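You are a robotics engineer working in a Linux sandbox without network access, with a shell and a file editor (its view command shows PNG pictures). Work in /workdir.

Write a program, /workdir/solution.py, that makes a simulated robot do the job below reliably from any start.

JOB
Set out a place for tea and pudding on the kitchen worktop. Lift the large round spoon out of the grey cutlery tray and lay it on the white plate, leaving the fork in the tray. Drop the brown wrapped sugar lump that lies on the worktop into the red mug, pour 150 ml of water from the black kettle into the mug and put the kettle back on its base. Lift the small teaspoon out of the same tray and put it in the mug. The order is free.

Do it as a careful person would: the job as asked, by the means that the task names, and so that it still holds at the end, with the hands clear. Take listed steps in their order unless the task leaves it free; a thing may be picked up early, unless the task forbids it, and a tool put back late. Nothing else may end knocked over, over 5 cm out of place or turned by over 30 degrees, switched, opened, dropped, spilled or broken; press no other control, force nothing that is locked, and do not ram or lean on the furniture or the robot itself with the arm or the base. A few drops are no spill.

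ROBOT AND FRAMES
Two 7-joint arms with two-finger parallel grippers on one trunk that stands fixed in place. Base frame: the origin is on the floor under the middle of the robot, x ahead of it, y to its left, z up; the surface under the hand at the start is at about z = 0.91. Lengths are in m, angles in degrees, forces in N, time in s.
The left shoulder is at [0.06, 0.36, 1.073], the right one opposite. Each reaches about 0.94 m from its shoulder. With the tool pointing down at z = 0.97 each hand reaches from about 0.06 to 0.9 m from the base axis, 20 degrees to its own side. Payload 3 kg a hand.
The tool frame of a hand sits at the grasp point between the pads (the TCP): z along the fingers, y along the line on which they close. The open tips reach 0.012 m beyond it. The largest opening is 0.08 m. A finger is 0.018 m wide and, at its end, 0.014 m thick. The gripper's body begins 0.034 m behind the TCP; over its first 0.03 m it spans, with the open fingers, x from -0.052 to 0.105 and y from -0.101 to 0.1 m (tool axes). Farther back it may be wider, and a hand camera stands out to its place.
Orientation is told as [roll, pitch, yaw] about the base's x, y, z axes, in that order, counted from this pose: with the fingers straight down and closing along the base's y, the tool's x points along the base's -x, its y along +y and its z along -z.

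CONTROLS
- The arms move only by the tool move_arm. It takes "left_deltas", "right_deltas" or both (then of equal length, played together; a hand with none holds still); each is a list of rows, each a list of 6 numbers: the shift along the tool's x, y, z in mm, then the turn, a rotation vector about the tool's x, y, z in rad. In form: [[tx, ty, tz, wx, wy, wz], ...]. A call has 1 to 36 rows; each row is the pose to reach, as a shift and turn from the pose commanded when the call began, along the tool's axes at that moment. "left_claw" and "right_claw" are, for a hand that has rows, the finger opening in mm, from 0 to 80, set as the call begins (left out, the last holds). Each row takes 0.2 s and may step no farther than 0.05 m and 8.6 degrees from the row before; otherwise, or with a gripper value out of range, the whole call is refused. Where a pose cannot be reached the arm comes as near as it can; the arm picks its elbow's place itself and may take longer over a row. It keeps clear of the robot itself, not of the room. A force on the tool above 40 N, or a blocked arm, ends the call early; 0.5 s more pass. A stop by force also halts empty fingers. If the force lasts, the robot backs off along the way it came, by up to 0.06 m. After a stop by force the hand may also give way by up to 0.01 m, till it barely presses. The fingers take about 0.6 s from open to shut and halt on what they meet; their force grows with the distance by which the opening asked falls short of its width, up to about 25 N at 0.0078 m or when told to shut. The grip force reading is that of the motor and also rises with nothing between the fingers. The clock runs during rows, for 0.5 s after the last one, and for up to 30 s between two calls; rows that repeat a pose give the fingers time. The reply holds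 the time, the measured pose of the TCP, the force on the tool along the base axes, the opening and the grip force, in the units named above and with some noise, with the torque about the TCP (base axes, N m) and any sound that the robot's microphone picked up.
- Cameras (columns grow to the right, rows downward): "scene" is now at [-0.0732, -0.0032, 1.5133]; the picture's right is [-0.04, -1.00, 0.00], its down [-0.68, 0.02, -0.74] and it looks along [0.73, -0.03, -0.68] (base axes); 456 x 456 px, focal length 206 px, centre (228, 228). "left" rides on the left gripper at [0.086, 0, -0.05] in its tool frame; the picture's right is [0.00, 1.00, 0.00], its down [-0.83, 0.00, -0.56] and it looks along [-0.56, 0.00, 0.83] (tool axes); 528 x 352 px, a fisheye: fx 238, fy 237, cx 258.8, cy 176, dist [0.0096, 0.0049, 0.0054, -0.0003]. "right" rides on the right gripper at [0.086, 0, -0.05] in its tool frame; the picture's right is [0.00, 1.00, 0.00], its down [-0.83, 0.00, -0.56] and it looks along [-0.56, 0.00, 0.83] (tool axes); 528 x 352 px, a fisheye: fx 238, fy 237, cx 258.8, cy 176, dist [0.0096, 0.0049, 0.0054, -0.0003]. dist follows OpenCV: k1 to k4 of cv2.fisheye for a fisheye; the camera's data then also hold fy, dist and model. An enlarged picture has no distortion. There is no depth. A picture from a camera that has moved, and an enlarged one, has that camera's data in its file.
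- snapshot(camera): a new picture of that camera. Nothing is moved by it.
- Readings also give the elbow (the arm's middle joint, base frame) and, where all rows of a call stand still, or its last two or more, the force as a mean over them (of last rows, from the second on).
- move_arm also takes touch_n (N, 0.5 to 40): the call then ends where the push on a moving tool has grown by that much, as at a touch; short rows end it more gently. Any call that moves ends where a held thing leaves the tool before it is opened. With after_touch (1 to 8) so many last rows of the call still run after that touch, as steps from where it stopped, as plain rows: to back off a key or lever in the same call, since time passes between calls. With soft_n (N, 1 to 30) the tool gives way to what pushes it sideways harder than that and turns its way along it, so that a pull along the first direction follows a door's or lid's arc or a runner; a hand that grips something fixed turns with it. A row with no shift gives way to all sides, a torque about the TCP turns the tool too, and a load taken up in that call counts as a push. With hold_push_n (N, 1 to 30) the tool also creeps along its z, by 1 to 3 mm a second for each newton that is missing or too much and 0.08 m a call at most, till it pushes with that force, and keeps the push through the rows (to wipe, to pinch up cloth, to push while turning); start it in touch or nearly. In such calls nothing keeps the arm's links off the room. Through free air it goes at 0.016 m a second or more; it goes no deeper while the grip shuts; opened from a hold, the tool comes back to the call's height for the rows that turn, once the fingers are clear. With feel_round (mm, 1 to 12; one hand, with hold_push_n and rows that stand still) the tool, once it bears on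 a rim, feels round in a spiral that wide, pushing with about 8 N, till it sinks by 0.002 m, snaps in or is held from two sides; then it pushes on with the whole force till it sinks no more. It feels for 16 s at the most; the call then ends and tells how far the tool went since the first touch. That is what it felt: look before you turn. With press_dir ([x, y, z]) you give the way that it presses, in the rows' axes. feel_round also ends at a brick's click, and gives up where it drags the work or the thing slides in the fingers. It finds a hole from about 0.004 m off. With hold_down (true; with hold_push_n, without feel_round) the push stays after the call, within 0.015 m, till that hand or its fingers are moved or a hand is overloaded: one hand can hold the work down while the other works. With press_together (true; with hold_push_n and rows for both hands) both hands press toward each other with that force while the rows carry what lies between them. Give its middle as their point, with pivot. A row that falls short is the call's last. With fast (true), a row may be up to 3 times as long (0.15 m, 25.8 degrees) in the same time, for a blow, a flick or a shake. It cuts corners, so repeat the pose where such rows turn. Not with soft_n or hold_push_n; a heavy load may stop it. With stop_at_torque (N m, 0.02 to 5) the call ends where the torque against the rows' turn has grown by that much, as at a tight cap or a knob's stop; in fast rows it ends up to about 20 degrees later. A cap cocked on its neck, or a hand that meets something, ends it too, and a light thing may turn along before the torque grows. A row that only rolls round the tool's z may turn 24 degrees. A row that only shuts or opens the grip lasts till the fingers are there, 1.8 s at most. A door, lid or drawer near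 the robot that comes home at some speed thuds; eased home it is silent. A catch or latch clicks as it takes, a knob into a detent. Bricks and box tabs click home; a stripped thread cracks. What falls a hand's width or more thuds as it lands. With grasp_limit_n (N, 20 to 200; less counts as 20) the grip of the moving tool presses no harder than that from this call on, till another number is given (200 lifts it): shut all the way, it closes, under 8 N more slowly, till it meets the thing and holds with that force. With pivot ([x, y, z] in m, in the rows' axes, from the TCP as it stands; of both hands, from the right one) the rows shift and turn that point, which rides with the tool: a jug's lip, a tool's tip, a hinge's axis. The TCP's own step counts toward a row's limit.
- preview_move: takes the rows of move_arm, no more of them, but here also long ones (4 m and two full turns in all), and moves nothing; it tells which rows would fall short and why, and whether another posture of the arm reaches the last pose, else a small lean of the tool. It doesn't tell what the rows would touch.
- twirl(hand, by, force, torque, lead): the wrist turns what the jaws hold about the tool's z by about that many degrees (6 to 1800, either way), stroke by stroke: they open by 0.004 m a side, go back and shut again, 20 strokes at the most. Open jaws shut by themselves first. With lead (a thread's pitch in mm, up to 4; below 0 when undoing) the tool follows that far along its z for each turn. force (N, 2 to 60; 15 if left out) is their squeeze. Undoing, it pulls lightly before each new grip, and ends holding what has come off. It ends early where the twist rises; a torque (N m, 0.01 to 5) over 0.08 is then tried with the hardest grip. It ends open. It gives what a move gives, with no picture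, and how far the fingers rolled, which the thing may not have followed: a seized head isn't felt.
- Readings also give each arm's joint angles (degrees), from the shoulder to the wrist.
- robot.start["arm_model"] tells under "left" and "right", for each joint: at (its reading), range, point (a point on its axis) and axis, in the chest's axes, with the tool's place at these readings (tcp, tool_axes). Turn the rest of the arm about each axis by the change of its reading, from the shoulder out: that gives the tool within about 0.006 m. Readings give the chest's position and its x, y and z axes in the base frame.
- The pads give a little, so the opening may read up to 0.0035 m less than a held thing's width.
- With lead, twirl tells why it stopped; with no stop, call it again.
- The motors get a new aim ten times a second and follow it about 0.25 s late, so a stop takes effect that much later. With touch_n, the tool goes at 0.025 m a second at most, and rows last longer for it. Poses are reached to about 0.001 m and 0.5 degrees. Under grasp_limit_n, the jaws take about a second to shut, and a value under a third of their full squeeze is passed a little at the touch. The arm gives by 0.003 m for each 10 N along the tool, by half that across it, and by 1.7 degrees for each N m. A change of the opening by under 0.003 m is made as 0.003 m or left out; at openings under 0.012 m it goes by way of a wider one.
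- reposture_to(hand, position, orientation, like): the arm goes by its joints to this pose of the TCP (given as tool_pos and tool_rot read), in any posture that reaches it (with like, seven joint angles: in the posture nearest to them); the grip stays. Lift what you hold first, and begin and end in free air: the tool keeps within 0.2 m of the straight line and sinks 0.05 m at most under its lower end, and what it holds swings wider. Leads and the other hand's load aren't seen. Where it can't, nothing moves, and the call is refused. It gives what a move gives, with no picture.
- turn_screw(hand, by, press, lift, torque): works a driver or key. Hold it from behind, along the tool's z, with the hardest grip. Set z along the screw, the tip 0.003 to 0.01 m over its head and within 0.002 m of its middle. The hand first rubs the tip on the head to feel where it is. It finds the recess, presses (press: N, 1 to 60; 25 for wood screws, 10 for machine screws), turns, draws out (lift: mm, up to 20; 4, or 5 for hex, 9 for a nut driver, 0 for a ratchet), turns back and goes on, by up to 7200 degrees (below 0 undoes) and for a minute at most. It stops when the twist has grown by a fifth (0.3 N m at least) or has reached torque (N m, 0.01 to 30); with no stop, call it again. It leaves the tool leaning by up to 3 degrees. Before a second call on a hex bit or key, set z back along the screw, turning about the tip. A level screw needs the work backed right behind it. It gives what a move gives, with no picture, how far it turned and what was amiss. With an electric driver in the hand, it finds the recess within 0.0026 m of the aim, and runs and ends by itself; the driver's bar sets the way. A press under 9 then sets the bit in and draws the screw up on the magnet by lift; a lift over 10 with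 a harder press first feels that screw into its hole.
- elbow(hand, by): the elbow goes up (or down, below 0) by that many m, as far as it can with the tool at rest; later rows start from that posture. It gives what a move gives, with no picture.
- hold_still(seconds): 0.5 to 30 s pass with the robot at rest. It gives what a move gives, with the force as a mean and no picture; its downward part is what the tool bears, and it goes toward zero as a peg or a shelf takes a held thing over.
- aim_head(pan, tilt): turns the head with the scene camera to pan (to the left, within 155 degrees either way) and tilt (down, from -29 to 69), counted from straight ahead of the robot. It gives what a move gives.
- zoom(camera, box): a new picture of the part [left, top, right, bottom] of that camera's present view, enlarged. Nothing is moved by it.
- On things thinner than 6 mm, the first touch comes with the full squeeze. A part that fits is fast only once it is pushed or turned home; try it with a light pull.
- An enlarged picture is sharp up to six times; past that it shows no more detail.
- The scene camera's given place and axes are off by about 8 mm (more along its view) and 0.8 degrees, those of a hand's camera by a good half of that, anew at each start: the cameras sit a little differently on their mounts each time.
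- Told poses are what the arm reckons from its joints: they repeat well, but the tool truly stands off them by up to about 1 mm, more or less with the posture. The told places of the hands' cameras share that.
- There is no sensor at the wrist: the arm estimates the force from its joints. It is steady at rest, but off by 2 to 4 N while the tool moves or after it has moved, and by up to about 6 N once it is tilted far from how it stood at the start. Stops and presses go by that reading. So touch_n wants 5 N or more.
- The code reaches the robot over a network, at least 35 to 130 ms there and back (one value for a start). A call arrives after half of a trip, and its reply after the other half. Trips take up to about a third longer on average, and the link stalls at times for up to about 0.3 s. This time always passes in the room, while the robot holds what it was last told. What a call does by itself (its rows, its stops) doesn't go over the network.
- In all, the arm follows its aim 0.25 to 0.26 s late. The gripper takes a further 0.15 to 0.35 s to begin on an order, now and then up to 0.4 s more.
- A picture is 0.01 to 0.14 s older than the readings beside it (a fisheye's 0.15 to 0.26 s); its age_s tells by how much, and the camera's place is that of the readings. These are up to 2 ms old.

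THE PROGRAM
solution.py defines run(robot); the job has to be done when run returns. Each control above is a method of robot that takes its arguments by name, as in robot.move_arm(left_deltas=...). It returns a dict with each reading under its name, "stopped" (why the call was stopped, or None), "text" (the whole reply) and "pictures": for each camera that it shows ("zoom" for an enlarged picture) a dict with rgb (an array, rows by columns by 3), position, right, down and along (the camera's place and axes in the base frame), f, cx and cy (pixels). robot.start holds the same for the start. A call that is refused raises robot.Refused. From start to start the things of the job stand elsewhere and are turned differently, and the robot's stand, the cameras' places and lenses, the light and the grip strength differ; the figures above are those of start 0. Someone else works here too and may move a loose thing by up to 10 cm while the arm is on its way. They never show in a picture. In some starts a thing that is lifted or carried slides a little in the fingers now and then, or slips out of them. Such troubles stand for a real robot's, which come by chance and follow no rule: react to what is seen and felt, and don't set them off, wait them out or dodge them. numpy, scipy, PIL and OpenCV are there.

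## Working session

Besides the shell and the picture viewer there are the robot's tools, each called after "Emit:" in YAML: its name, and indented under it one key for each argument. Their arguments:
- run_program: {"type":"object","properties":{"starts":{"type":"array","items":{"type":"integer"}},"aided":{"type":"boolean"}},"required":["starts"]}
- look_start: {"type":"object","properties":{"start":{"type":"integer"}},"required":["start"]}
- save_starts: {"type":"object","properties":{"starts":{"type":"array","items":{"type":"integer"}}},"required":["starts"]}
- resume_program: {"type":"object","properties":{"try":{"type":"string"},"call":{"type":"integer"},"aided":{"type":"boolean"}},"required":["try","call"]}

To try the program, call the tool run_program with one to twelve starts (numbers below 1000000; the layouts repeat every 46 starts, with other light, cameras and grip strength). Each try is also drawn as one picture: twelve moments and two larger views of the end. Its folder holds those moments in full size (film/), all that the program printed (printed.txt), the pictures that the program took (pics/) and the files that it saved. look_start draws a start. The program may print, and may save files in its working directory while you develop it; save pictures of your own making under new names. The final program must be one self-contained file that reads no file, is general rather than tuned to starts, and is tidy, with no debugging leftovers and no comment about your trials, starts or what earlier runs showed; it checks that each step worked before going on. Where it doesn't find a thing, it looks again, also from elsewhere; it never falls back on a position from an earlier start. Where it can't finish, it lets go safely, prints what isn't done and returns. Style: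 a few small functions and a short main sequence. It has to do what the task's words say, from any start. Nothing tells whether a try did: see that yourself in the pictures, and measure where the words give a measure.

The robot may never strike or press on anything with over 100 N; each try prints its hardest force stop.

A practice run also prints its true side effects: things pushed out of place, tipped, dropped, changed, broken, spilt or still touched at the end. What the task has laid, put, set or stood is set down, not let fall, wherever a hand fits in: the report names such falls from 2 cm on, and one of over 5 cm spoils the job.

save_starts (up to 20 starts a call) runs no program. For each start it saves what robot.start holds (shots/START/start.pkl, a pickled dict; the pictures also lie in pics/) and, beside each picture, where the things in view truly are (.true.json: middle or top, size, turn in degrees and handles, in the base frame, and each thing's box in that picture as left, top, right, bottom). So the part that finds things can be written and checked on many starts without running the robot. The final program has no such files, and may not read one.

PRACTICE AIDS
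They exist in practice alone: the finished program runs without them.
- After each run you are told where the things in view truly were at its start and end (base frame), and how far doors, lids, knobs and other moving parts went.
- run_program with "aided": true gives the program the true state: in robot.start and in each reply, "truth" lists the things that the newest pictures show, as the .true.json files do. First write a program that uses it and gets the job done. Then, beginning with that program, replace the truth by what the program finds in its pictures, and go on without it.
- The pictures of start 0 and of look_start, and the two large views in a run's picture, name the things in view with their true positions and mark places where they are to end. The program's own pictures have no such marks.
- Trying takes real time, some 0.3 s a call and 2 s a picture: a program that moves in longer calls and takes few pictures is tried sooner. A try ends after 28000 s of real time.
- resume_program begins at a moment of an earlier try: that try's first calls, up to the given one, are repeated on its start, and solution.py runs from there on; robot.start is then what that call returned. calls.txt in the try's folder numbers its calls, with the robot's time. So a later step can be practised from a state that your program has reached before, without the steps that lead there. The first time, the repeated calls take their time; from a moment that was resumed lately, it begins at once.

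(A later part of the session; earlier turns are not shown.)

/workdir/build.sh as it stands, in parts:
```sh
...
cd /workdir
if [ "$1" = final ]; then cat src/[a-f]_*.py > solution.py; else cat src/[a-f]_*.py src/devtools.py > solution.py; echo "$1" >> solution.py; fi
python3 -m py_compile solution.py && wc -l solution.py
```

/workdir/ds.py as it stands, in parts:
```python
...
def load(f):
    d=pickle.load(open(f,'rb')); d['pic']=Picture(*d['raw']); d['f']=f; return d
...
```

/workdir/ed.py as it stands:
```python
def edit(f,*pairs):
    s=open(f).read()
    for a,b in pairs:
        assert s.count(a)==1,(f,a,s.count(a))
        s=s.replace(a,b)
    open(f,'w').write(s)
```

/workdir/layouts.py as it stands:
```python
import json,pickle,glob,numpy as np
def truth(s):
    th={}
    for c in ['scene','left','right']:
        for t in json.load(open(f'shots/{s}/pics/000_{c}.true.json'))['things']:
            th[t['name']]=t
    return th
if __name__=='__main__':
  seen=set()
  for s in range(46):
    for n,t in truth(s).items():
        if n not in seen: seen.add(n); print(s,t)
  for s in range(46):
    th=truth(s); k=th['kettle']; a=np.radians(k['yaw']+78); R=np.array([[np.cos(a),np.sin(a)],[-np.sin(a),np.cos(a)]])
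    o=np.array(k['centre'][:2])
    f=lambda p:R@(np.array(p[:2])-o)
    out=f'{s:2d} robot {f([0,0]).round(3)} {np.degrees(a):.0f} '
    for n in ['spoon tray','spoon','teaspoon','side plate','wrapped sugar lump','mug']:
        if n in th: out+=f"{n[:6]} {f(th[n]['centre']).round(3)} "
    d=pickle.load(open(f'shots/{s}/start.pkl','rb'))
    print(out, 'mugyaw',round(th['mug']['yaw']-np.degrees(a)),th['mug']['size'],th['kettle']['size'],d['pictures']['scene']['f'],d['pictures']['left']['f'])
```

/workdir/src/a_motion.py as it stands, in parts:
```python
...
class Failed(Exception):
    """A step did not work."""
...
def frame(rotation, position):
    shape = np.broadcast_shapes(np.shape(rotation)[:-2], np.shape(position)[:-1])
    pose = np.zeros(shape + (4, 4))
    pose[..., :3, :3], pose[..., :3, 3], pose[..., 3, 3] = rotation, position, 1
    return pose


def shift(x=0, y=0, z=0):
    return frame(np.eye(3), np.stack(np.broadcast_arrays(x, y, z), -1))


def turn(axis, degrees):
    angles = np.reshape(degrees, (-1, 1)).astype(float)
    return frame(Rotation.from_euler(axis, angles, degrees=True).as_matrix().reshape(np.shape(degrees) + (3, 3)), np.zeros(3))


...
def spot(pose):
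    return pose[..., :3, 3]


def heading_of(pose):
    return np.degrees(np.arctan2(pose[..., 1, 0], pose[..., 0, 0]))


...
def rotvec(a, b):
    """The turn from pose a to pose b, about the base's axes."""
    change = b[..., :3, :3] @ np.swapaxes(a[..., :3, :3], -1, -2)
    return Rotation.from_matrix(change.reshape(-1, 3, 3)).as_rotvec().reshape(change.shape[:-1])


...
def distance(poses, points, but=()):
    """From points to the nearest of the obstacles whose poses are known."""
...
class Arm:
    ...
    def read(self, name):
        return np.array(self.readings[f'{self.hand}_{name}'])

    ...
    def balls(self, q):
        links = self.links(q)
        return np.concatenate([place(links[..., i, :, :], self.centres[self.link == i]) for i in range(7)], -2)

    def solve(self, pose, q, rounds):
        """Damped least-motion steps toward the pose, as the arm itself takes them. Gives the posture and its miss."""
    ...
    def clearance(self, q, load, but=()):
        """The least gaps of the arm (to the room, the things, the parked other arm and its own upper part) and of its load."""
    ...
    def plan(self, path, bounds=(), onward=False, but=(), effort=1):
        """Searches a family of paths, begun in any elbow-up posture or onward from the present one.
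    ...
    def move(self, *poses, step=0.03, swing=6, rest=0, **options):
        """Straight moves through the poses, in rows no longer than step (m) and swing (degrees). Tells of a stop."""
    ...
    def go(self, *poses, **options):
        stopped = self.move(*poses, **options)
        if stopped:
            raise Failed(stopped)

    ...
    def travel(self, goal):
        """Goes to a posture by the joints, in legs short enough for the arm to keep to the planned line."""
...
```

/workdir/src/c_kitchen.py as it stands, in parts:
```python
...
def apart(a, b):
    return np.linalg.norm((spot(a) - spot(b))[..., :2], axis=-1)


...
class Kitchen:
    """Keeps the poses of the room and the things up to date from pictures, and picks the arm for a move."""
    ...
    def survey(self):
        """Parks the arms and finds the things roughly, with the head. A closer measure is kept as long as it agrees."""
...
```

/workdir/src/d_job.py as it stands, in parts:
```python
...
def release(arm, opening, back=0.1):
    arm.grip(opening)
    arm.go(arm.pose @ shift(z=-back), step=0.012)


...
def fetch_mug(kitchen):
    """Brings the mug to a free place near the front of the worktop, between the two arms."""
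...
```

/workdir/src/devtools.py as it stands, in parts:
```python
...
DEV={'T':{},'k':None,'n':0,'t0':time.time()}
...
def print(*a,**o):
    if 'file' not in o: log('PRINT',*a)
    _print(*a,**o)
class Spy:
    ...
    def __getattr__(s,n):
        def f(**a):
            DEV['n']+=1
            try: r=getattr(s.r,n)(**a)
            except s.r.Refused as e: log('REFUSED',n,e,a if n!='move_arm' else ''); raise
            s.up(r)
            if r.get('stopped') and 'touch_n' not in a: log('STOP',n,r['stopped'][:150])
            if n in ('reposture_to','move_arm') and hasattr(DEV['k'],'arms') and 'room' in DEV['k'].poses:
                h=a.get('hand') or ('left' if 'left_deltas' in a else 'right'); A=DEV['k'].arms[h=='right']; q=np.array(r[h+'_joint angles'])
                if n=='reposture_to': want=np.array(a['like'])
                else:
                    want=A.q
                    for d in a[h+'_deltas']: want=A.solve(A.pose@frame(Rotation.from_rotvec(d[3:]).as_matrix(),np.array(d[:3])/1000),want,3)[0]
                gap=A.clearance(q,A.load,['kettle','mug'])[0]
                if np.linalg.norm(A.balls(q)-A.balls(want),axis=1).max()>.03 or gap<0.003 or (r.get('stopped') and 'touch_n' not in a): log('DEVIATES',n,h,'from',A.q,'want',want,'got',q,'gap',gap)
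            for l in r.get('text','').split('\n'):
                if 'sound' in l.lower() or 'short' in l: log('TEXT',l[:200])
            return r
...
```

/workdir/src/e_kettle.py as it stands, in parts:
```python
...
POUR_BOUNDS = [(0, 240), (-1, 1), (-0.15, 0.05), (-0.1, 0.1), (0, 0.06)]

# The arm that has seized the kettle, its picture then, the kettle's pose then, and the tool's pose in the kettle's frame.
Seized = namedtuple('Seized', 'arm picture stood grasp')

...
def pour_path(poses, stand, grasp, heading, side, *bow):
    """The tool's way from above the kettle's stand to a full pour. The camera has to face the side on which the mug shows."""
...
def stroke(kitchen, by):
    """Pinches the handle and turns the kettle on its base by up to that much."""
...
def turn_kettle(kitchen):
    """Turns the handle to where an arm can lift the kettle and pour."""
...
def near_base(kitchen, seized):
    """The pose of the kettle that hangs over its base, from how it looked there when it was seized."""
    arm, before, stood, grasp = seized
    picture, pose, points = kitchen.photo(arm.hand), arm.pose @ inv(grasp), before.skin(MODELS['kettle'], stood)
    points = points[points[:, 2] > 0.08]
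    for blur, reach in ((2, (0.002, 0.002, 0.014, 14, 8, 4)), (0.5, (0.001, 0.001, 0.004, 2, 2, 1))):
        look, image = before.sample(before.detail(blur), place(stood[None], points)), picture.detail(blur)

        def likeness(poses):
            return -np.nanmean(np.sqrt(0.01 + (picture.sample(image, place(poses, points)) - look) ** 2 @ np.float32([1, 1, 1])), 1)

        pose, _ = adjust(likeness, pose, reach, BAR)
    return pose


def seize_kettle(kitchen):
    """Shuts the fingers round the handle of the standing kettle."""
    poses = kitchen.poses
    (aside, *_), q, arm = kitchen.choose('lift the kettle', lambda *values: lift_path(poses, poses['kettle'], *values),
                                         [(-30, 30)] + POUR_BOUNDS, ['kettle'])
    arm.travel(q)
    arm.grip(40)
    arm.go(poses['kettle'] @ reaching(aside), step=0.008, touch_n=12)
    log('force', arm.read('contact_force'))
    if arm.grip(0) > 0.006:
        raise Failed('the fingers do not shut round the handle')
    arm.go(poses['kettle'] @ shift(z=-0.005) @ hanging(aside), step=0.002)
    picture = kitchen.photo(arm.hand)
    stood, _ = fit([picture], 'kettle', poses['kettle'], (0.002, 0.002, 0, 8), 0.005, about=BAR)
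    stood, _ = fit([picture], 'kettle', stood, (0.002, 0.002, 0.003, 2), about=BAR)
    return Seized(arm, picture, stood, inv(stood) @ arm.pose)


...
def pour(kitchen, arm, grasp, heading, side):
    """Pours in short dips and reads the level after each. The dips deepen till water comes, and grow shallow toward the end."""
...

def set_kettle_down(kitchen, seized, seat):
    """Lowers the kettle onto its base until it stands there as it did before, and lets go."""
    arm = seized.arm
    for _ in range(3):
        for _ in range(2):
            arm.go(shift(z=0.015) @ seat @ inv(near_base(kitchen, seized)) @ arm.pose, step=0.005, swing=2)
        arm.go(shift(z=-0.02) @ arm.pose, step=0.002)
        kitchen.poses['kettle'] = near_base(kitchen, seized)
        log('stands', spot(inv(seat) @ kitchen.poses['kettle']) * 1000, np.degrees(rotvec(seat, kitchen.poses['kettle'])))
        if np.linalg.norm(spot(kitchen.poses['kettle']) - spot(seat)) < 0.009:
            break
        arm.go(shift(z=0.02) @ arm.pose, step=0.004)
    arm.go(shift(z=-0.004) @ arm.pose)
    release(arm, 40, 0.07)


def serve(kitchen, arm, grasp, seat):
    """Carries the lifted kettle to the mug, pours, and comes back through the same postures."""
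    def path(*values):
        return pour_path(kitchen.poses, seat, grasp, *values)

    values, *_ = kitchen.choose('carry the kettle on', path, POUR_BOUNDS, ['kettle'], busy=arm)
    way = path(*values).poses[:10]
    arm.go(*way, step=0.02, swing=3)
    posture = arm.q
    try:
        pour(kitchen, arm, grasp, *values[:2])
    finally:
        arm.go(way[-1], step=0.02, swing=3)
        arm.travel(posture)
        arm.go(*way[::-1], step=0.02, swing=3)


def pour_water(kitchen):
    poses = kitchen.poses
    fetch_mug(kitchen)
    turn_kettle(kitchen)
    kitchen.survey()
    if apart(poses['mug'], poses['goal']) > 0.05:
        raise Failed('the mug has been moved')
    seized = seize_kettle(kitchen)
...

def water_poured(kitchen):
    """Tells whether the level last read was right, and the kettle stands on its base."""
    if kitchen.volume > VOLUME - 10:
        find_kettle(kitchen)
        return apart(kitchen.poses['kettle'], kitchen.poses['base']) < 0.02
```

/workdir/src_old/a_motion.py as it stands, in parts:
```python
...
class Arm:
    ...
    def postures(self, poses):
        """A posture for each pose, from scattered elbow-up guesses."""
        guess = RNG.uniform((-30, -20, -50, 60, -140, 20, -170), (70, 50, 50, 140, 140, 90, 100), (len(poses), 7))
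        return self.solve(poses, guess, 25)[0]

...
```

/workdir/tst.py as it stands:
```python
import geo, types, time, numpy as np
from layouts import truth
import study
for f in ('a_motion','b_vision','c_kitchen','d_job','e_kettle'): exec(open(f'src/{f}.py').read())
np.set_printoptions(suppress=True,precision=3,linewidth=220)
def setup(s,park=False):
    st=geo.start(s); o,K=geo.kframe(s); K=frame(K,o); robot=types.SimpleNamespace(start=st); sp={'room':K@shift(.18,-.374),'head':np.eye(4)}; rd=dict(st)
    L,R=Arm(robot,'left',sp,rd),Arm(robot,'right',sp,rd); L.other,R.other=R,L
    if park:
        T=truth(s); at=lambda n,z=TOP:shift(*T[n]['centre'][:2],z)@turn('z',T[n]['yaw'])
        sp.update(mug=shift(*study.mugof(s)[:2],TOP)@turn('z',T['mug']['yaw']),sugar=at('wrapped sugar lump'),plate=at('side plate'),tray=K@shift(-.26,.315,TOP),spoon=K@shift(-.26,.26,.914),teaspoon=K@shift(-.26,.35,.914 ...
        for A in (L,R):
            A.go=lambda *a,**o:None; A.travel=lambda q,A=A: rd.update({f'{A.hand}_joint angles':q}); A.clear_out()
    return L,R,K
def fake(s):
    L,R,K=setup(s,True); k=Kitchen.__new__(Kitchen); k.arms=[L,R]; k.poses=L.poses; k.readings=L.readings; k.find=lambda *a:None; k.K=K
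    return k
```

Emit:
run_program:
  starts: [31,45]
  aided: true

```text
start 31: the program ran to its end; ended at 1113 s after 582 calls; force stops 2, the hardest at 47 N; side effects: kettle tipped; spilled 188 ml or g; kettle is still touched; kettle was dropped, not set down; something was spilt; picture: runs/039_start31/film.png
truly, at the start (base frame, m): spoon middle [0.4, 0.025, 0.917], turned 0.0 degrees; side plate middle [0.371, -0.214, 0.921], turned -165.0 degrees; wrapped sugar lump middle [0.543, -0.412, 0.916], turned 16.0 degrees; mug middle [0.487, -0.553, 0.956], turned 21.0 degrees; kettle middle [0.666, -0.264, 1.03], turned -78.0 degrees; teaspoon middle [0.4, 0.115, 0.917], turned 0.0 degrees; kettle lid middle [0.661, -0.239, 1.136], turned to -0.0 degrees (shut 0.0, open 82.0); spoon tray middle [0.4, 0.08, 0.925], turned 90.0 degrees
truly, at the end (base frame, m): spoon middle [0.369, -0.198, 0.933], turned -100.0 degrees; side plate middle [0.371, -0.214, 0.921], turned -165.0 degrees; mug middle [0.544, -0.539, 0.956], turned 10.0 degrees; kettle middle [-0.001, 0.082, 0.796], turned 84.0 degrees; kettle base top [0.66, -0.235, 0.927], turned 0.0 degrees; teaspoon middle [0.517, -0.547, 0.971], turned 24.0 degrees; tap lever middle [0.623, 0.426, 1.064], turned to -0.0 degrees (shut 0.0, open 28.0); dish cloth middle [0.608, 0.505, 0.997], its own corners [[0.633, 0.47, 0.944], [0.598, 0.556, 0.957], [0.579, 0.551, 0.958], [0.611, 0.464, 0.945]], 20% lying open
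truly, parts that move: kettle lid turns from 0 (shut) to 82 (open) degrees: -0 at the start, -0 to -0 on the way, -0 at the end; glass cupboard door turns from 0 (shut) to 95 (open) degrees: 0 at the start, 0 to 0 on the way, 0 at the end; tap lever turns from 0 (shut) to 28 (open) degrees: -0 at the start, -0 to -0 on the way, -0 at the end; kettle switch turns from 0 (shut) to 14 (open) degrees: 0 at the start, 0 to 0 on the way, -0 at the end; cutlery drawer slides from 0 (shut) to 420 (open) mm: 0 at the start, 0 to 0 on the way, 0 at the end; portion drawer slides from 0 (shut) to 420 (open) mm: 0 at the start, 0 to 0 on the way, 0 at the end; dishwasher start key slides from 0 (shut) to 3 (open) mm: -0 at the start, -0 to -0 on the way, -0 at the end; plate cupboard door turns from 0 (shut) to 95 (open) degrees: 0 at the start, 0 to 0 on the way, -0 at the end
the mug has been moved
the kettle does not hang in the fingers
stopped (right hand): the force on the tool passed its limit at 47 N (the readings are from after the stop); the commanded pose is now the measured one
the kettle is nowhere to be seen
the kettle is nowhere to be seen
not done: pour water
the fingers missed the sugar
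the fingers missed the teaspoon

start 45: the program ran to its end; ended at 906 s after 393 calls; force stops 0; side effects: none; picture: runs/039_start45/film.png
truly, at the start (base frame, m): spoon middle [0.548, 0.442, 0.917], turned 45.0 degrees; side plate middle [0.69, 0.239, 0.921], turned 128.0 degrees; wrapped sugar lump middle [0.923, 0.122, 0.916], turned -83.0 degrees; mug middle [0.909, -0.014, 0.956], turned 111.0 degrees; kettle middle [0.94, 0.426, 1.03], turned -33.0 degrees; teaspoon middle [0.484, 0.505, 0.917], turned 45.0 degrees; spoon tray middle [0.509, 0.481, 0.925], turned 135.0 degrees; fork middle [0.449, 0.541, 0.917], turned 45.0 degrees; dishwasher rinse key middle [0.335, 0.44, 0.835], slid to -0.0 (shut 0.0, open 0.003)
truly, at the end (base frame, m): spoon middle [0.677, 0.246, 0.934], turned -60.0 degrees; side plate middle [0.69, 0.239, 0.921], turned 128.0 degrees; wrapped sugar lump middle [0.923, 0.122, 0.916], turned -83.0 degrees; mug middle [0.893, 0.001, 0.956], turned 104.0 degrees; kettle middle [0.94, 0.426, 1.03], turned -33.0 degrees; kettle base top [0.916, 0.442, 0.927], turned 45.0 degrees; teaspoon middle [0.484, 0.505, 0.917], turned 45.0 degrees; fork middle [0.449, 0.541, 0.917], turned 45.0 degrees; tap lever middle [0.423, 0.883, 1.064], turned to -0.0 degrees (shut 0.0, open 28.0); spoon tray middle [0.509, 0.481, 0.925], turned 135.0 degrees
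truly, parts that move: dishwasher rinse key slides from 0 (shut) to 3 (open) mm: -0 at the start, -0 to -0 on the way, -0 at the end; dishwasher quick key slides from 0 (shut) to 3 (open) mm: -0 at the start, -0 to -0 on the way, -0 at the end; dishwasher start key slides from 0 (shut) to 3 (open) mm: -0 at the start, -0 to -0 on the way, -0 at the end; tap lever turns from 0 (shut) to 28 (open) degrees: -0 at the start, -0 to -0 on the way, -0 at the end; kettle lid turns from 0 (shut) to 82 (open) degrees: -0 at the start, -0 to -0 on the way, -0 at the end; kettle switch turns from 0 (shut) to 14 (open) degrees: 0 at the start, 0 to 0 on the way, 0 at the end; cutlery drawer slides from 0 (shut) to 420 (open) mm: 0 at the start, 0 to 0 on the way, 0 at the end; fridge door turns from 0 (shut) to 105 (open) degrees: 0 at the start, 0 to 0 on the way, 0 at the end
no arm can carry the mug on
the mug has been moved
the mug has been moved
no arm can turn the kettle
no arm can turn the kettle
not done: pour water
no arm can handle the sugar
no arm can handle the sugar
no arm can handle the sugar
no arm can handle the sugar
no arm can handle the sugar
not done: drop sugar
no arm can handle the teaspoon
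no arm can handle the teaspoon
no arm can handle the teaspoon
no arm can handle the teaspoon
no arm can handle the teaspoon
not done: stand teaspoon
```

```bash
cd /workdir; cut -c1-230 runs/039_start31/log.txt | head -75
```

```text
[15 16 13] ready
[18 18 18] survey [0.86, 0.64, 0.61, 0.76] plate [ 2.8 -5.6 -0. ] tray [ 6.8  5.7 -0. ] sugar [-10.4  13.6  -0. ] mug [-1.2  4.  -0. ] kettle [ 8.8 14.2  0. ]
[23 28 26] sees mug True [0.6] err [ 0.6 -3.   0. ] rot [0.  0.  4.7]
[23 28 43] choose handle the mug right [-0.1, 1.18, -0.1, 1.2, -0.1, 1.2] [112.4, -33.37, -0.5, 0.0, 0.0, 0.01, 0.01] 17s
[28 51 57] stays mug True 0.66 0.66
[29 51 58] MOVED mug [0.487, -0.553, 0.956] [0.544, -0.55, 0.956] 21.0 19.0 tool at 0.115
[31 55 60] stays mug False 0.06 0.4
[31 55 60] PRINT the mug has been moved
[40 69 71] survey [0.86, 0.65, 0.63, 0.76] plate [ 2.8 -5.6 -0. ] tray [ 6.8  5.7 -0. ] sugar [-10.4  13.6  -0. ] mug [-0.3  2.8 -0. ] kettle [ 8.8 14.2  0. ]
[47 80 80] sees mug True [0.68] err [ 0.6 -2.6  0. ] rot [0.  0.  1.2]
[47 80 82] choose handle the mug right [-0.12, 1.21] [115.66, -27.24, -0.06, 0.01, -0.0, -0.04, 0.05] 2s
[53 89 89] stays mug True 0.66 0.66
[56 92 92] stays mug True 0.56 0.56
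[57 98 96] touch False short by [-0.3 -0.2 -0.7] z 0.993
[58 100 97] grip right 0.0061
[58 100 98] choose carry the mug on right [1.39] [-0.0, -0.0, -0.01, 0.02] 0s
[63 108 105] touch True short by [0.8 0.5 8.9] z 1.001
[69 116 112] sees mug True [0.68] err [ 0.8 -1.3  0. ] rot [ 0.   0.  -1.3]
[69 116 112] rim 1.204 2.0 222
[90 149 140] kettle 0.68 err [ 1.5 -0.2  0. ] rot [ 0.   0.  -0.9] z 0.926 base [0.66, -0.235, 0.921] true [ 660.2 -235.3  925.9]
[90 149 175] choose pour right [-0.08, 1.15, -0.08, 1.16, -0.08, 1.16] [137.78, -7.89, 94.43, -0.21, 0.0, -0.02, 0.05] 35s
[90 149 189] choose turn the kettle right [-0.06, 1.0, -0.05, 0.98, -0.06, 1.02] [-29.6, 32.57, 46.22, 0.23, 0.19] 14s
[97 192 216] grip right 0.0243
[100 199 225] choose turn the kettle right [1.22, 1.33] [-80.32, 55.29, 34.33, 14.83, -0.73] 2s
[107 213 237] grip right 0.0238
[110 222 249] choose turn the kettle right [1.55, 1.56] [-33.45, 53.02, 2.06, 4.41, -0.12] 2s
[115 232 257] grip right 0.023
[140 278 297] kettle 0.68 err [ 1.1 -0.5  0. ] rot [0.  0.  0.5] z 0.926 base [0.66, -0.235, 0.921] true [ 661.1 -235.3  925.9]
[147 290 308] survey [0.86, 0.64, 0.65, 0.8] plate [ 2.8 -5.6 -0. ] tray [ 6.8  5.7 -0. ] sugar [-10.4  13.6  -0. ] mug [ 0.8 -1.3  0. ] kettle [ 1.1 -0.5  0. ]
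[147 290 332] choose lift the kettle right [-0.1, 1.17, -0.11, 0.99, -0.09, 1.17] [-8.51, 95.81, -0.16, -0.02, 0.09, 0.05] 24s
[154 329 356] force [ 2.5 -2.   0.8]
[155 330 358] grip right 0.0
[158 333 361] seized 0.53 err [-3.2  2.   2.8] rot [ 0.   0.  -0.7]
[161 338 368] near base err [-4.7 -2.5  2.3] rot [-1.   0.9  0.1] true tilt [1.7 1.4] on base [-8.3 -1.9 59.6] force [ 2.7 -4.3 -9.4]
[161 338 368] weight -7.5 -9.4
[161 338 368] PRINT the kettle does not hang in the fingers
[165 344 386] STOP reposture_to stopped (right hand): the force on the tool passed its limit at 47 N (the readings are from after the stop); the commanded pose is now the measured on
[165 344 386] DEVIATES reposture_to right from [   8.1  -19.    50.1  134.7 -111.4   90.3  -34.3] want [  34.2  -29.9   32.   116.2 -130.8   90.3  -24.3] got [  14.2  -20.7   46.3  131.1 -112.8   90.4  -31.4] gap 0.067
[165 345 386] PRINT stopped (right hand): the force on the tool passed its limit at 47 N (the readings are from after the stop); the commanded pose is now the measured one
[173 358 585] survey [0.86, 0.64, 0.61, 0.8] plate [ 2.8 -5.6 -0. ] tray [ 6.8  5.7 -0. ] sugar [-10.4  13.6  -0. ] mug [ 0.8 -1.3  0. ] kettle [  21.6 -400.6 -290.5]
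[177 364 729] sees mug True [0.71] err [ 0.7 -1.4  0. ] rot [ 0.   0.  -0.8]
[245 487 2820] PRINT the kettle is nowhere to be seen
[254 504 3049] survey [0.86, 0.65, 0.64, 0.8] plate [ 2.8 -5.6 -0. ] tray [ 6.8  5.7 -0. ] sugar [-10.4  13.6  -0. ] mug [ 0.7 -1.4  0. ] kettle [-246.8   62.1 -584.7]
[259 511 3158] sees mug True [0.66] err [ 0.5 -1.5  0. ] rot [ 0.   0.  -0.8]
[346 666 4961] PRINT the kettle is nowhere to be seen
[348 673 5036] === FAILED pour_water real 5022s
[348 673 5036] PRINT not done: pour water
[355 682 5145] survey [0.86, 0.64, 0.62, 0.8] plate [ 2.8 -5.6 -0. ] tray [ 6.8  5.7 -0. ] sugar [-10.4  13.6  -0. ] mug [ 0.5 -1.5  0. ] kettle [-246.8   62.1 -584.7]
[362 692 5258] sees sugar True [0.8] err [ 2.7 -4.3  0. ] rot [  -0.    -0.  -177.2]
[362 692 5260] choose handle the sugar right [-0.05, 1.41] [178.19, -1.45, -0.0, -13.27, -4.7, -0.0, -0.05, 0.0] 2s
[369 703 5397] stays sugar True 0.78 0.78
[372 706 5442] stays sugar True 0.67 0.67
[373 712 5488] touch False short by [0.9 0.2 0.3] z 0.923
[374 712 5497] MOVED wrapped sugar lump [0.543, -0.412, 0.916] [0.544, -0.416, 0.916] 16.0 16.0 tool at 0.008
[374 712 5497] STOP move_arm stopped in row 1 (right hand): the force on the tool passed its limit at 40 N (the readings are from after the stop); the commanded pose is now the me
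[374 712 5497] DEVIATES move_arm right from [ 41.5   6.1 -47.5 137.6   6.2  39.7 -28.2] want [ 41.5   6.  -47.6 137.7   6.1  39.6 -28.1] got [ 41.5   6.  -47.6 137.7   6.2  39.5 -28.2] gap 0.024
[374 713 5497] grip right 0.0536
[374 713 5497] PRINT the fingers missed the sugar
[379 720 5583] sees mug True [0.66] err [ 0.4 -1.   0. ] rot [ 0.   0.  -0.3]
[379 720 5583] brown 0.033
[384 726 5650] survey [0.86, 0.64, 0.63, 0.8] plate [ 2.8 -5.6 -0. ] tray [ 6.8  5.7 -0. ] sugar [ 2.8 -0.1  0. ] mug [ 0.4 -1.   0. ] kettle [-246.8   62.1 -584.7]
[391 736 5748] sees sugar True [0.75] err [ 2.4 -3.5  0. ] rot [  -0.    -0.  -178.1]
[391 736 5750] choose handle the sugar right [-0.06, 1.43] [-89.63, 8.43, 0.0, 112.94, 9.62, -0.02, 0.01, 0.03] 2s
[397 746 5848] stays sugar True 0.62 0.62
[400 748 5889] stays sugar True 0.67 0.67
[401 754 5930] touch False short by [-0.4 -0.1  0.2] z 0.924
[402 756 5942] grip right 0.0333
[402 756 5942] choose carry the sugar on right [1.49] [160.22, 5.43, -0.04, 0.01, 0.04] 0s
[403 756 5984] MOVED wrapped sugar lump [0.545, -0.415, 0.916] [0.364, -0.388, 1.069] 18.0 70.0 tool at 0.01
[405 762 6006] stays mug True 0.69 0.69
[406 762 6024] MOVED wrapped sugar lump [0.364, -0.388, 1.069] [0.358, -0.385, 1.01] 70.0 71.0 tool at 0.011
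[407 764 6035] MOVED wrapped sugar lump [0.358, -0.385, 1.01] [0.359, -0.386, 0.922] 71.0 71.0 tool at 0.098
[412 773 6126] sees mug True [0.71] err [ 0.5 -1.2  0. ] rot [ 0.   0.  -1.5]
[412 773 6126] brown 0.22
[412 773 6126] === DONE drop_sugar real 1091s
```

```bash
cd /workdir; cut -c1-230 runs/039_start45/log.txt | head -70
```

```text
[12 12 10] ready
[15 13 15] survey [0.91, 0.68, 0.64, 0.77] plate [1.1 7.6 0. ] tray [-5.5 -2.4  0. ] sugar [ -0.4 -18.    0. ] mug [2.  9.7 1. ] kettle [6.6 4.9 0. ]
[20 24 22] sees mug True [0.76] err [ 0.6 -1.5  1. ] rot [0.  0.  1.1]
[20 24 39] choose handle the mug right [0.81, 0.92, 0.84, 0.86, 0.77, 0.83] [130.85, 44.01, 0.68, -0.01, 0.01, -0.06, 0.04] 17s
[31 58 58] stays mug True 0.33 0.33
[34 61 61] stays mug True 0.16 0.18
[35 67 64] touch False short by [-0.8 -1.5 -0.2] z 0.994
[36 69 65] grip right 0.0062
[36 69 68] PRINT no arm can carry the mug on
[44 84 79] survey [0.91, 0.69, 0.67, 0.76] plate [1.1 7.6 0. ] tray [-5.5 -2.4  0. ] sugar [ -0.4 -18.    0. ] mug [ 0.9 -1.2  1. ] kettle [6.6 4.9 0. ]
[50 94 86] sees mug True [0.78] err [ 0.7 -0.9  1. ] rot [0.  0.  1.2]
[50 94 102] choose handle the mug left [0.69, -0.04, 0.85, -0.04, 0.86, -0.04] [124.08, 52.19, 0.91, -0.01, -0.01, -0.02, 0.04] 15s
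[57 119 115] stays mug True 0.23 0.23
[60 122 118] stays mug False 0.14 0.19
[60 122 118] PRINT the mug has been moved
[67 132 126] survey [0.91, 0.68, 0.66, 0.76] plate [1.1 7.6 0. ] tray [-5.5 -2.4  0. ] sugar [ -0.4 -18.    0. ] mug [ 0.7 -0.9  1. ] kettle [6.6 4.9 0. ]
[73 141 133] sees mug True [0.79] err [ 0.8 -0.8  1. ] rot [0.  0.  1.2]
[73 141 149] choose handle the mug left [0.73, -0.04, -0.02, -0.04, -0.02, -0.04] [127.6, 55.0, 0.79, -0.01, 0.01, 0.04, -0.02] 16s
[80 166 163] stays mug True 0.21 0.21
[83 169 166] stays mug False 0.13 0.16
[83 169 166] PRINT the mug has been moved
[91 181 176] survey [0.91, 0.69, 0.69, 0.77] plate [1.1 7.6 0. ] tray [-5.5 -2.4  0. ] sugar [ -0.4 -18.    0. ] mug [ 0.8 -0.8  1. ] kettle [6.6 4.9 0. ]
[96 191 183] sees mug True [0.68] err [ 3.1 -3.7  1. ] rot [ 0.   0.  -0.6]
[96 191 198] choose handle the mug left [0.88, 0.77, 0.89, -0.02, 0.88, -0.02] [123.37, 51.03, 0.39, -0.0, -0.0, -0.02, -0.03] 16s
[107 223 218] stays mug True 0.23 0.23
[110 227 222] stays mug True 0.15 0.18
[111 233 226] touch False short by [-0.9  0.6  0.6] z 0.995
[112 234 227] grip left 0.0065
[112 234 227] choose carry the mug on left [1.36] [0.0, -0.0, 0.01, -0.0] 0s
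[117 242 236] touch True short by [ 0.  -0.6  2.8] z 0.996
[123 250 243] sees mug True [0.73] err [ 0.5 -1.8  0. ] rot [0.  0.  1.1]
[123 250 243] rim 1.736 1.998 350
[131 262 257] kettle 0.67 err [-1.2 -0.9  0. ] rot [ 0.   0.  -1.6] z 0.926 base [0.916, 0.442, 0.921] true [916.2 442.4 926. ]
[131 262 262] choose pour left [1.27, -0.2] [203.13, 25.79, 237.09, -0.43, -0.05, 0.0, 0.06] 5s
[131 262 277] PRINT no arm can turn the kettle
[139 298 300] survey [0.9, 0.68, 0.24, 0.84] plate [1.1 7.6 0. ] tray [-5.5 -2.4  0. ] sugar [ -0.4 -18.    0. ] mug [ 0.5 -1.8  0. ] kettle [-1.2 -0.9  0. ]
[144 306 307] sees mug True [0.74] err [ 0.5 -1.7  0. ] rot [0.  0.  0.8]
[153 320 321] kettle 0.69 err [ 0.1 -1.9  0. ] rot [ 0.   0.  -0.6] z 0.926 base [0.916, 0.442, 0.921] true [916.2 442.4 926. ]
[153 320 326] choose pour left [1.42, -0.19] [207.72, 28.63, 240.0, -1.0, -0.12, 0.06, 0.03] 5s
[153 320 339] PRINT no arm can turn the kettle
[155 347 355] === FAILED pour_water real 345s
[155 347 355] PRINT not done: pour water
[161 354 363] survey [0.91, 0.69, 0.27, 0.84] plate [1.1 7.6 0. ] tray [-5.5 -2.4  0. ] sugar [ -0.4 -18.    0. ] mug [ 0.5 -1.7  0. ] kettle [ 0.1 -1.9  0. ]
[166 363 370] sees sugar True [0.8] err [-0.8  2.5  0. ] rot [  -0.    -0.  -179.9]
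[166 363 385] PRINT no arm can handle the sugar
[171 385 399] sees mug True [0.75] err [ 0.5 -1.5  0. ] rot [0.  0.  0.3]
[171 385 399] brown 0.014
[177 393 406] survey [0.9, 0.69, 0.31, 0.84] plate [1.1 7.6 0. ] tray [-5.5 -2.4  0. ] sugar [-0.8  2.5  0. ] mug [ 0.5 -1.5  0. ] kettle [ 0.1 -1.9  0. ]
[182 402 413] sees sugar True [0.81] err [-0.7  1.   0. ] rot [  0.    0.  177.9]
[182 402 428] PRINT no arm can handle the sugar
[187 423 442] sees mug True [0.75] err [ 0.3 -1.4  0. ] rot [0. 0. 1.]
[187 423 442] brown 0.014
[193 431 449] survey [0.91, 0.7, 0.18, 0.84] plate [1.1 7.6 0. ] tray [-5.5 -2.4  0. ] sugar [-0.7  1.   0. ] mug [ 0.3 -1.4  0. ] kettle [ 0.1 -1.9  0. ]
[199 441 457] sees sugar True [0.8] err [0.  1.7 0. ] rot [0.  0.  0.9]
[199 441 473] PRINT no arm can handle the sugar
[204 464 488] sees mug True [0.75] err [ 0.4 -1.1  0. ] rot [0.  0.  1.1]
[204 464 488] brown 0.015
[210 472 496] survey [0.91, 0.69, 0.26, 0.84] plate [1.1 7.6 0. ] tray [-5.5 -2.4  0. ] sugar [0.  1.7 0. ] mug [ 0.4 -1.1  0. ] kettle [ 0.1 -1.9  0. ]
[215 481 502] sees sugar True [0.81] err [-0.3  1.6  0. ] rot [ 0.   0.  -0.2]
[215 481 519] PRINT no arm can handle the sugar
[220 505 534] sees mug True [0.76] err [ 0.5 -1.3  0. ] rot [0.  0.  0.7]
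[220 505 534] brown 0.017
[226 513 541] survey [0.91, 0.68, 0.18, 0.84] plate [1.1 7.6 0. ] tray [-5.5 -2.4  0. ] sugar [-0.3  1.6  0. ] mug [ 0.5 -1.3  0. ] kettle [ 0.1 -1.9  0. ]
[231 522 548] sees sugar True [0.81] err [-0.5  1.4  0. ] rot [  -0.    -0.  -179.5]
[231 522 563] PRINT no arm can handle the sugar
[236 543 577] sees mug True [0.75] err [ 0.4 -1.5  0. ] rot [0. 0. 1.]
[236 543 577] brown 0.017
[236 543 577] === FAILED drop_sugar real 222s
[236 543 577] PRINT not done: drop sugar
[242 551 583] survey [0.91, 0.69, 0.26, 0.84] plate [1.1 7.6 0. ] tray [-5.5 -2.4  0. ] sugar [-0.5  1.4  0. ] mug [ 0.4 -1.5  0. ] kettle [ 0.1 -1.9  0. ]
```

```bash
cd /workdir; export OMP_NUM_THREADS=1; python3 - <<'E'
from ed import edit
s=open('src/e_kettle.py').read()
a=s.index('def set_kettle_down('); b=s.index('def water_poured(')
s=s[:a]+'''def set_kettle_down(kitchen, seized, seat):
    """Lowers the kettle onto its base until it stands there as it did before, and lets go."""
    arm = seized.arm
    for rise in (0, 0.02, 0.02):
        arm.move(shift(z=rise) @ arm.pose, step=0.004)
        for _ in range(2):
            arm.move(shift(z=0.015) @ seat @ inv(near_base(kitchen, seized)) @ arm.pose, step=0.005, swing=2)
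        arm.move(shift(z=-0.02) @ arm.pose, step=0.002)
        kitchen.poses['kettle'] = near_base(kitchen, seized)
        log('stands', spot(inv(seat) @ kitchen.poses['kettle']) * 1000, np.degrees(rotvec(seat, kitchen.poses['kettle'])))
        if np.linalg.norm(spot(kitchen.poses['kettle']) - spot(seat)) < 0.009:
            break
    arm.move(shift(z=-0.004) @ arm.pose)
    release(arm, 40, 0.07)


def serve(kitchen, arm, grasp, seat):
    """Carries the lifted kettle to the mug, pours, and comes back through the same postures."""
    def path(*values):
        return pour_path(kitchen.poses, seat, grasp, *values)

    values, *_ = kitchen.choose('carry the kettle on', path, POUR_BOUNDS, ['kettle'], busy=arm)
    way = path(*values).poses[:10]
    arm.go(*way, step=0.02, swing=3)
    posture = arm.q
    try:
        pour(kitchen, arm, grasp, *values[:2])
    finally:
        arm.go(way[-1], step=0.02, swing=3)
        arm.travel(posture)
        arm.go(*way[::-1], step=0.02, swing=3)


def pour_water(kitchen):
    poses = kitchen.poses
    fetch_mug(kitchen)
    turn_kettle(kitchen)
    kitchen.survey()
    if apart(poses['mug'], poses['goal']) > 0.05:
        raise Failed('the mug has been moved')
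    seized = seize_kettle(kitchen)
    arm, seat = seized.arm, seized.stood
    if apart(seat, poses['base']) > 0.015:
        seat = frame(seat[:3, :3], spot(poses['base']))
    try:
        arm.go(shift(z=0.055) @ arm.pose, step=0.004)
        hangs = near_base(kitchen, seized)
        log('weight', seized.unloaded, arm.read('contact_force')[2])
        if seized.unloaded - arm.read('contact_force')[2] < 3:
            raise Failed('the kettle does not hang in the fingers')
        seat = seat @ turn('z', heading_of(inv(seat) @ hangs))
        serve(kitchen, arm, inv(hangs) @ arm.pose, seat)
    finally:
        set_kettle_down(kitchen, seized, seat)


'''+s[b:]
open('src/e_kettle.py','w').write(s)
edit('src/e_kettle.py',
("""# The arm that has seized the kettle, its picture then, the kettle's pose then, and the tool's pose in the kettle's frame.
Seized = namedtuple('Seized', 'arm picture stood grasp')""","""# What is noted as the kettle is seized: the arm, its picture, the kettle's pose, the tool's pose in the kettle's frame,
# and the upward force on the empty hand.
Seized = namedtuple('Seized', 'arm picture stood grasp unloaded')"""),
("    arm, before, stood, grasp = seized\n","    arm, before, stood, grasp, _ = seized\n"),
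("    log('force', arm.read('contact_force'))\n","    unloaded = arm.read('contact_force')[2]\n"),
("inv(stood) @ arm.pose)\n","inv(stood) @ arm.pose, unloaded)\n"))
edit('src/devtools.py',("            DEV['n']+=1\n","            DEV['n']+=1\n            if time.time()-DEV['t0']>1100: raise SystemExit('too slow')\n"))
E
cat > h9.py <<'E'
exec(open('tst.py').read().split("if __name__")[0])
import sys,pickle,glob
def log(*a): pass
k=fake(45); P=k.poses; d=pickle.load(open(glob.glob(sys.argv[1]+'*')[0],'rb')); P.update(d['poses'])
print({n:(spot(inv(P['room'])@p).round(3).tolist(),round(heading_of(inv(P['room'])@p))) for n,p in P.items()})
class Stop(Exception): pass
def choose(k,task,path,bounds,but=(),effort=2,busy=None):
    print(task)
    for A in k.arms[:1]:
        R=[]
        for e in (4,8,8):
            t=time.time(); m,v,q=A.plan(path,bounds,False,but,e); print(A.hand,'%.3f'%m,v.round(2),q.round(),'%.0fs'%(time.time()-t)); R.append((m,v,q))
        m,v,q=max(R,key=lambda r:r[0])
        p=path(*v); load=A.load
        for i,pose in enumerate(p.poses):
            q,miss=A.solve(pose,q,4); load=p.loads.get(i,load); B=A.balls(q); g=distance(P,B,but)-A.radii
            print('  ',i,q.round(),'miss %.4f'%miss,np.round(A.clearance(q,load,but),3),'ball',g[3:].argmin()+3,A.link[g[3:].argmin()+3],'%.3f'%g[3:].min())
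    raise Stop
Kitchen.choose=choose
for f in (lambda k:stroke(k,-78),drop_sugar,stand_teaspoon):
    try: f(k)
    except Stop: pass
E
python3 h9.py runs/039_start45/d166
```

```text
{'room': ([-0.0, 0.0, 0.0], 0), 'head': ([-1.14, 0.694, 0.0], -45), 'mug': ([-0.503, 0.171, 0.91], 63), 'sugar': ([-0.41, 0.145, 0.91], 40), 'plate': ([-0.488, 0.382, 0.91], 7), 'tray': ([-0.445, 0.678, 0.91], 180), 'spoon': ([-0.439, 0.625, 0.914], 0), 'teaspoon': ([-0.44, 0.715, 0.914], 0), 'kettle': ([-0.179, 0.366, 0.926], -78), 'base': ([-0.178, 0.368, 0.926], -79), 'goal': ([-0.5, 0.18, 0.91], 63), 'home': ([-0.507, 0.029, 0.91], 68), 'pinch': ([-0.54, 0.173, 0.996], 97)}
turn the kettle
left -0.049 [-21.08  15.    62.08  19.93   0.68] [ 12.  53. -13.  46. -44.  47. -26.] 3s
left -0.055 [-32.3   15.15  59.26  20.56   0.23] [  6.  55.  -1.  40. -50.  52. -28.] 6s
left -0.056 [-49.35  16.05  61.78  19.93   0.04] [  1.  55.  12.  41. -65.  55. -25.] 6s
   0 [ 12.  53. -13.  46. -44.  47. -26.] miss 0.0000 [0.033 0.032] ball 32 6 0.033
   1 [  6.  72. -16.  18. -33.  51. -36.] miss 0.0162 [-0.008  0.008] ball 32 6 -0.008
   2 [  7.  71. -18.  20. -29.  48. -38.] miss 0.0118 [-0.006  0.01 ] ball 32 6 -0.006
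   3 [  8.  68. -20.  26. -28.  44. -39.] miss 0.0044 [-0.006  0.011] ball 32 6 -0.006
   4 [  7.  67. -18.  27. -28.  42. -41.] miss 0.0011 [-0.01   0.012] ball 32 6 -0.010
   5 [  8.  60. -17.  40. -32.  35. -40.] miss 0.0044 [-0.01   0.012] ball 32 6 -0.010
   6 [  9.  56. -16.  47. -33.  30. -40.] miss 0.0000 [-0.01   0.012] ball 32 6 -0.010
   7 [  8.  54. -15.  51. -33.  27. -41.] miss 0.0000 [-0.01   0.012] ball 32 6 -0.010
   8 [  8.  52. -14.  55. -33.  23. -43.] miss 0.0000 [-0.011  0.012] ball 32 6 -0.011
   9 [  7.  50. -13.  57. -33.  20. -45.] miss 0.0000 [-0.011  0.012] ball 32 6 -0.011
   10 [ 12.  39. -17.  73. -38.  17. -39.] miss 0.0000 [0.025 0.028] ball 32 6 0.025
handle the sugar
left -0.052 [-80.21  22.04   0.    21.82   9.35  -0.04   0.1    0.05] [22. 51. -6. 55. -4. 53. 25.] 4s
left -0.053 [-83.23  21.25   0.    32.82   7.07  -0.01   0.04   0.  ] [21. 52. -7. 54. -2. 54. 20.] 7s
left -0.055 [-86.01  19.67   0.01 -29.15   3.77  -0.04   0.05   0.03] [20. 56. -6. 46. -0. 59. 16.] 7s
   0 [22. 51. -6. 55. -4. 53. 25.] miss 0.0000 [0.028 0.014] ball 32 6 0.028
   1 [20. 64. -6. 42. -4. 54. 24.] miss 0.0003 [-0.01   0.027] ball 32 6 -0.010
   2 [19. 74. -6. 27. -3. 58. 24.] miss 0.0043 [-0.016  0.011] ball 27 6 -0.016
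   3 [19. 72. -6. 27. -3. 61. 23.] miss 0.0056 [-0.015  0.037] ball 32 6 -0.015
   4 [18. 52. -6. 55. -3. 54. 24.] miss 0.0068 [0.019 0.042] ball 32 6 0.019
   5 [18. 43. -6. 67. -3. 54. 25.] miss 0.0000 [0.059 0.063] ball 19 6 0.059
   6 [18. 37. -7. 71. -3. 56. 26.] miss 0.0000 [0.086 0.077] ball 19 6 0.086
   7 [19. 36. -7. 71. -3. 60. 29.] miss 0.0000 [0.087 0.086] ball 17 5 0.087
   8 [21. 37. -7. 66. -2. 65. 33.] miss 0.0000 [0.099 0.085] ball 17 5 0.099
   9 [23. 43. -7. 56. -2. 72. 38.] miss 0.0000 [0.112 0.074] ball 21 6 0.112
   10 [25. 58. -6. 29. -1. 86. 44.] miss 0.0024 [0.083 0.07 ] ball 19 6 0.083
   11 [25. 57. -6. 39. -1. 77. 44.] miss 0.0013 [0.05  0.015] ball 21 6 0.050
   12 [25. 58. -6. 24. -1. 90. 43.] miss 0.0084 [0.091 0.111] ball 19 6 0.091
handle the teaspoon
left -0.038 [ -0.03  -0.     0.01 180.    70.94  -0.01  -0.05   0.04] [  31.  -27.  -46.  146.  -23.   56. -134.] 4s
left -0.040 [ -0.04  -0.     0.   168.88  70.    -0.07   0.07   0.03] [  13.  -22.  -29.  147.  -13.   53. -141.] 8s
left -0.037 [  -0.03   -0.01    0.   -165.34   73.88    0.08    0.01    0.01] [  34.  -27.  -49.  145.  -24.   56. -133.] 9s
   0 [  34.  -27.  -49.  145.  -24.   56. -133.] miss 0.0000 [0.111 0.077] ball 17 5 0.111
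   1 [  38.  -18.  -56.  149.  -22.   43. -135.] miss 0.0000 [0.047 0.013] ball 23 6 0.047
   2 [  43.  -11.  -61.  151.  -17.   36. -139.] miss 0.0000 [0.013 0.004] ball 23 6 0.013
   3 [  38.  -20.  -56.  148.  -24.   46. -134.] miss 0.0000 [0.057 0.028] ball 23 6 0.057
   4 [  50.   -5.  -58.  135.   -3.   46. -120.] miss 0.0001 [0.077 0.051] ball 19 6 0.077
   5 [  53.   12.  -58.  121.   18.   50. -107.] miss 0.0000 [0.094 0.065] ball 17 5 0.094
   6 [ 52.  25. -55. 106.  29.  55. -87.] miss 0.0000 [0.072 0.091] ball 17 5 0.072
   7 [ 51.  35. -55.  92.  35.  60. -62.] miss 0.0000 [0.071 0.097] ball 25 6 0.071
   8 [ 51.  44. -56.  79.  39.  64. -35.] miss 0.0000 [0.083 0.081] ball 17 5 0.083
   9 [ 49.  52. -57.  63.  41.  70.  -7.] miss 0.0001 [0.098 0.069] ball 19 6 0.098
   10 [ 38.  65. -57.  32.  43.  82.  26.] miss 0.0026 [0.084 0.063] ball 19 6 0.084
   11 [ 63.  61. -70.  71.  40.  39.  23.] miss 0.0021 [0.067 0.098] ball 32 6 0.067
   12 [ 75.  75. -80.  87.  43.   8.  32.] miss 0.0004 [0.031 0.109] ball 32 6 0.031
   13 [ 75.  79. -78.  89.  45.   5.  35.] miss 0.0000 [0.013 0.057] ball 32 6 0.013
   14 [ 76.  82. -76.  90.  46.   3.  37.] miss 0.0000 [0.018 0.019] ball 32 6 0.018
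   15 [ 93.  78. -79. 108.  48.   3.  35.] miss 0.0000 [0.005 0.068] ball 5 2 0.005
```

```bash
cd /workdir; export OMP_NUM_THREADS=1; cat > h10.py <<'E'
exec(open('tst.py').read().split("if __name__")[0])
import sys,pickle,glob
def log(*a): pass
k=fake(45); P=k.poses; d=pickle.load(open(glob.glob(sys.argv[1]+'*')[0],'rb'))
if sys.argv[2]=='1': P.update(d['poses'])
class Stop(Exception): pass
def choose(k,task,path,bounds,but=(),effort=2,busy=None):
    print(task)
    for A in k.arms:
        R=[]
        for e in (8,8,8,8):
            t=time.time(); m,v,q=A.plan(path,bounds,False,but,e); print(A.hand,'%.3f'%m,v.round(2),q.round(),'%.0fs'%(time.time()-t)); R.append((m,v,q))
    raise Stop
Kitchen.choose=choose
for f in (lambda k:stroke(k,-78),):
    try: f(k)
    except Stop: pass
E
(python3 h10.py runs/039_start45/d166 0 > mine/a.txt & python3 h10.py runs/039_start45/d166 1 > mine/b.txt; wait); cat mine/a.txt mine/b.txt; grep -E "turn the|choose pour|lift the" runs/038_start6/log.txt
```

```text
turn the kettle
left -0.059 [-22.01  15.08  54.97  21.76   0.43] [ 11.  63. -22.  26. -21.  56. -38.] 6s
left -0.073 [-66.62  24.19  54.87  24.83   0.93] [ 18.  57. -33.  40. -11.  53. -46.] 6s
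left -0.055 [-50.73  15.82  61.13  20.87   0.92] [  5.  54.   2.  41. -55.  52. -26.] 6s
left -0.054 [-68.23  16.06  63.45  20.3    0.57] [ 11.  53. -12.  45. -46.  48. -26.] 6s
right -0.296 [-29.32  15.1   64.51  24.75  -0.38] [ 41.  60.  -4.  46.  -0.  10. -81.] 6s
right -0.297 [-15.    17.73  64.43  18.31   0.63] [35. 62.  9. 41.  1. 14. 89.] 6s
right -0.297 [-15.21  15.38  60.34   2.58   0.73] [23. 63. 35. 46.  2. 16. 66.] 6s
right -0.301 [-29.23  19.24  64.71  11.48   0.72] [31. 66. 20. 36.  1. 18. 79.] 6s
turn the kettle
left -0.060 [-45.73  20.29  61.56  20.38   0.13] [ 13.  64. -22.  26. -29.  56. -39.] 6s
left -0.071 [-78.    15.    49.09  21.34   0.42] [ 18.  60. -38.  35.  -0.  55. -43.] 6s
left -0.054 [-28.18  15.16  59.01  20.91   0.75] [  8.  54.  -7.  41. -44.  51. -29.] 6s
left -0.050 [-56.28  15.08  64.03  18.34   0.73] [ 13.  54. -15.  45. -46.  48. -25.] 6s
right -0.295 [-39.14  17.8   57.97  13.37   0.  ] [30. 59. 19. 46.  1. 15. 81.] 6s
right -0.294 [-16.21  17.95  60.63  11.48   0.46] [28. 60. 23. 46.  1. 14. 78.] 6s
right -0.295 [-33.74  15.26  56.38  15.16   0.01] [33. 59. 13. 46.  1. 15. 83.] 6s
right -0.296 [-37.21  17.61  64.05   9.46   0.96] [30. 64. 21. 39.  1. 17. 76.] 6s
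[55 78 100] choose pour left [1.52, -0.2] [184.24, 9.15, 236.79, -1.0, -0.14, -0.07, 0.06] 9s
[55 78 103] choose turn the kettle left [1.23, -0.3] [-67.92, 46.1, 51.5, 9.93, 0.19] 4s
[64 110 138] choose turn the kettle left [1.57, -0.18] [-31.49, 55.59, 4.84, -0.3, 0.29] 2s
[80 136 171] choose lift the kettle left [1.54, -0.2] [-0.02, 240.0, -1.0, -0.15, -0.0, 0.05] 4s
```

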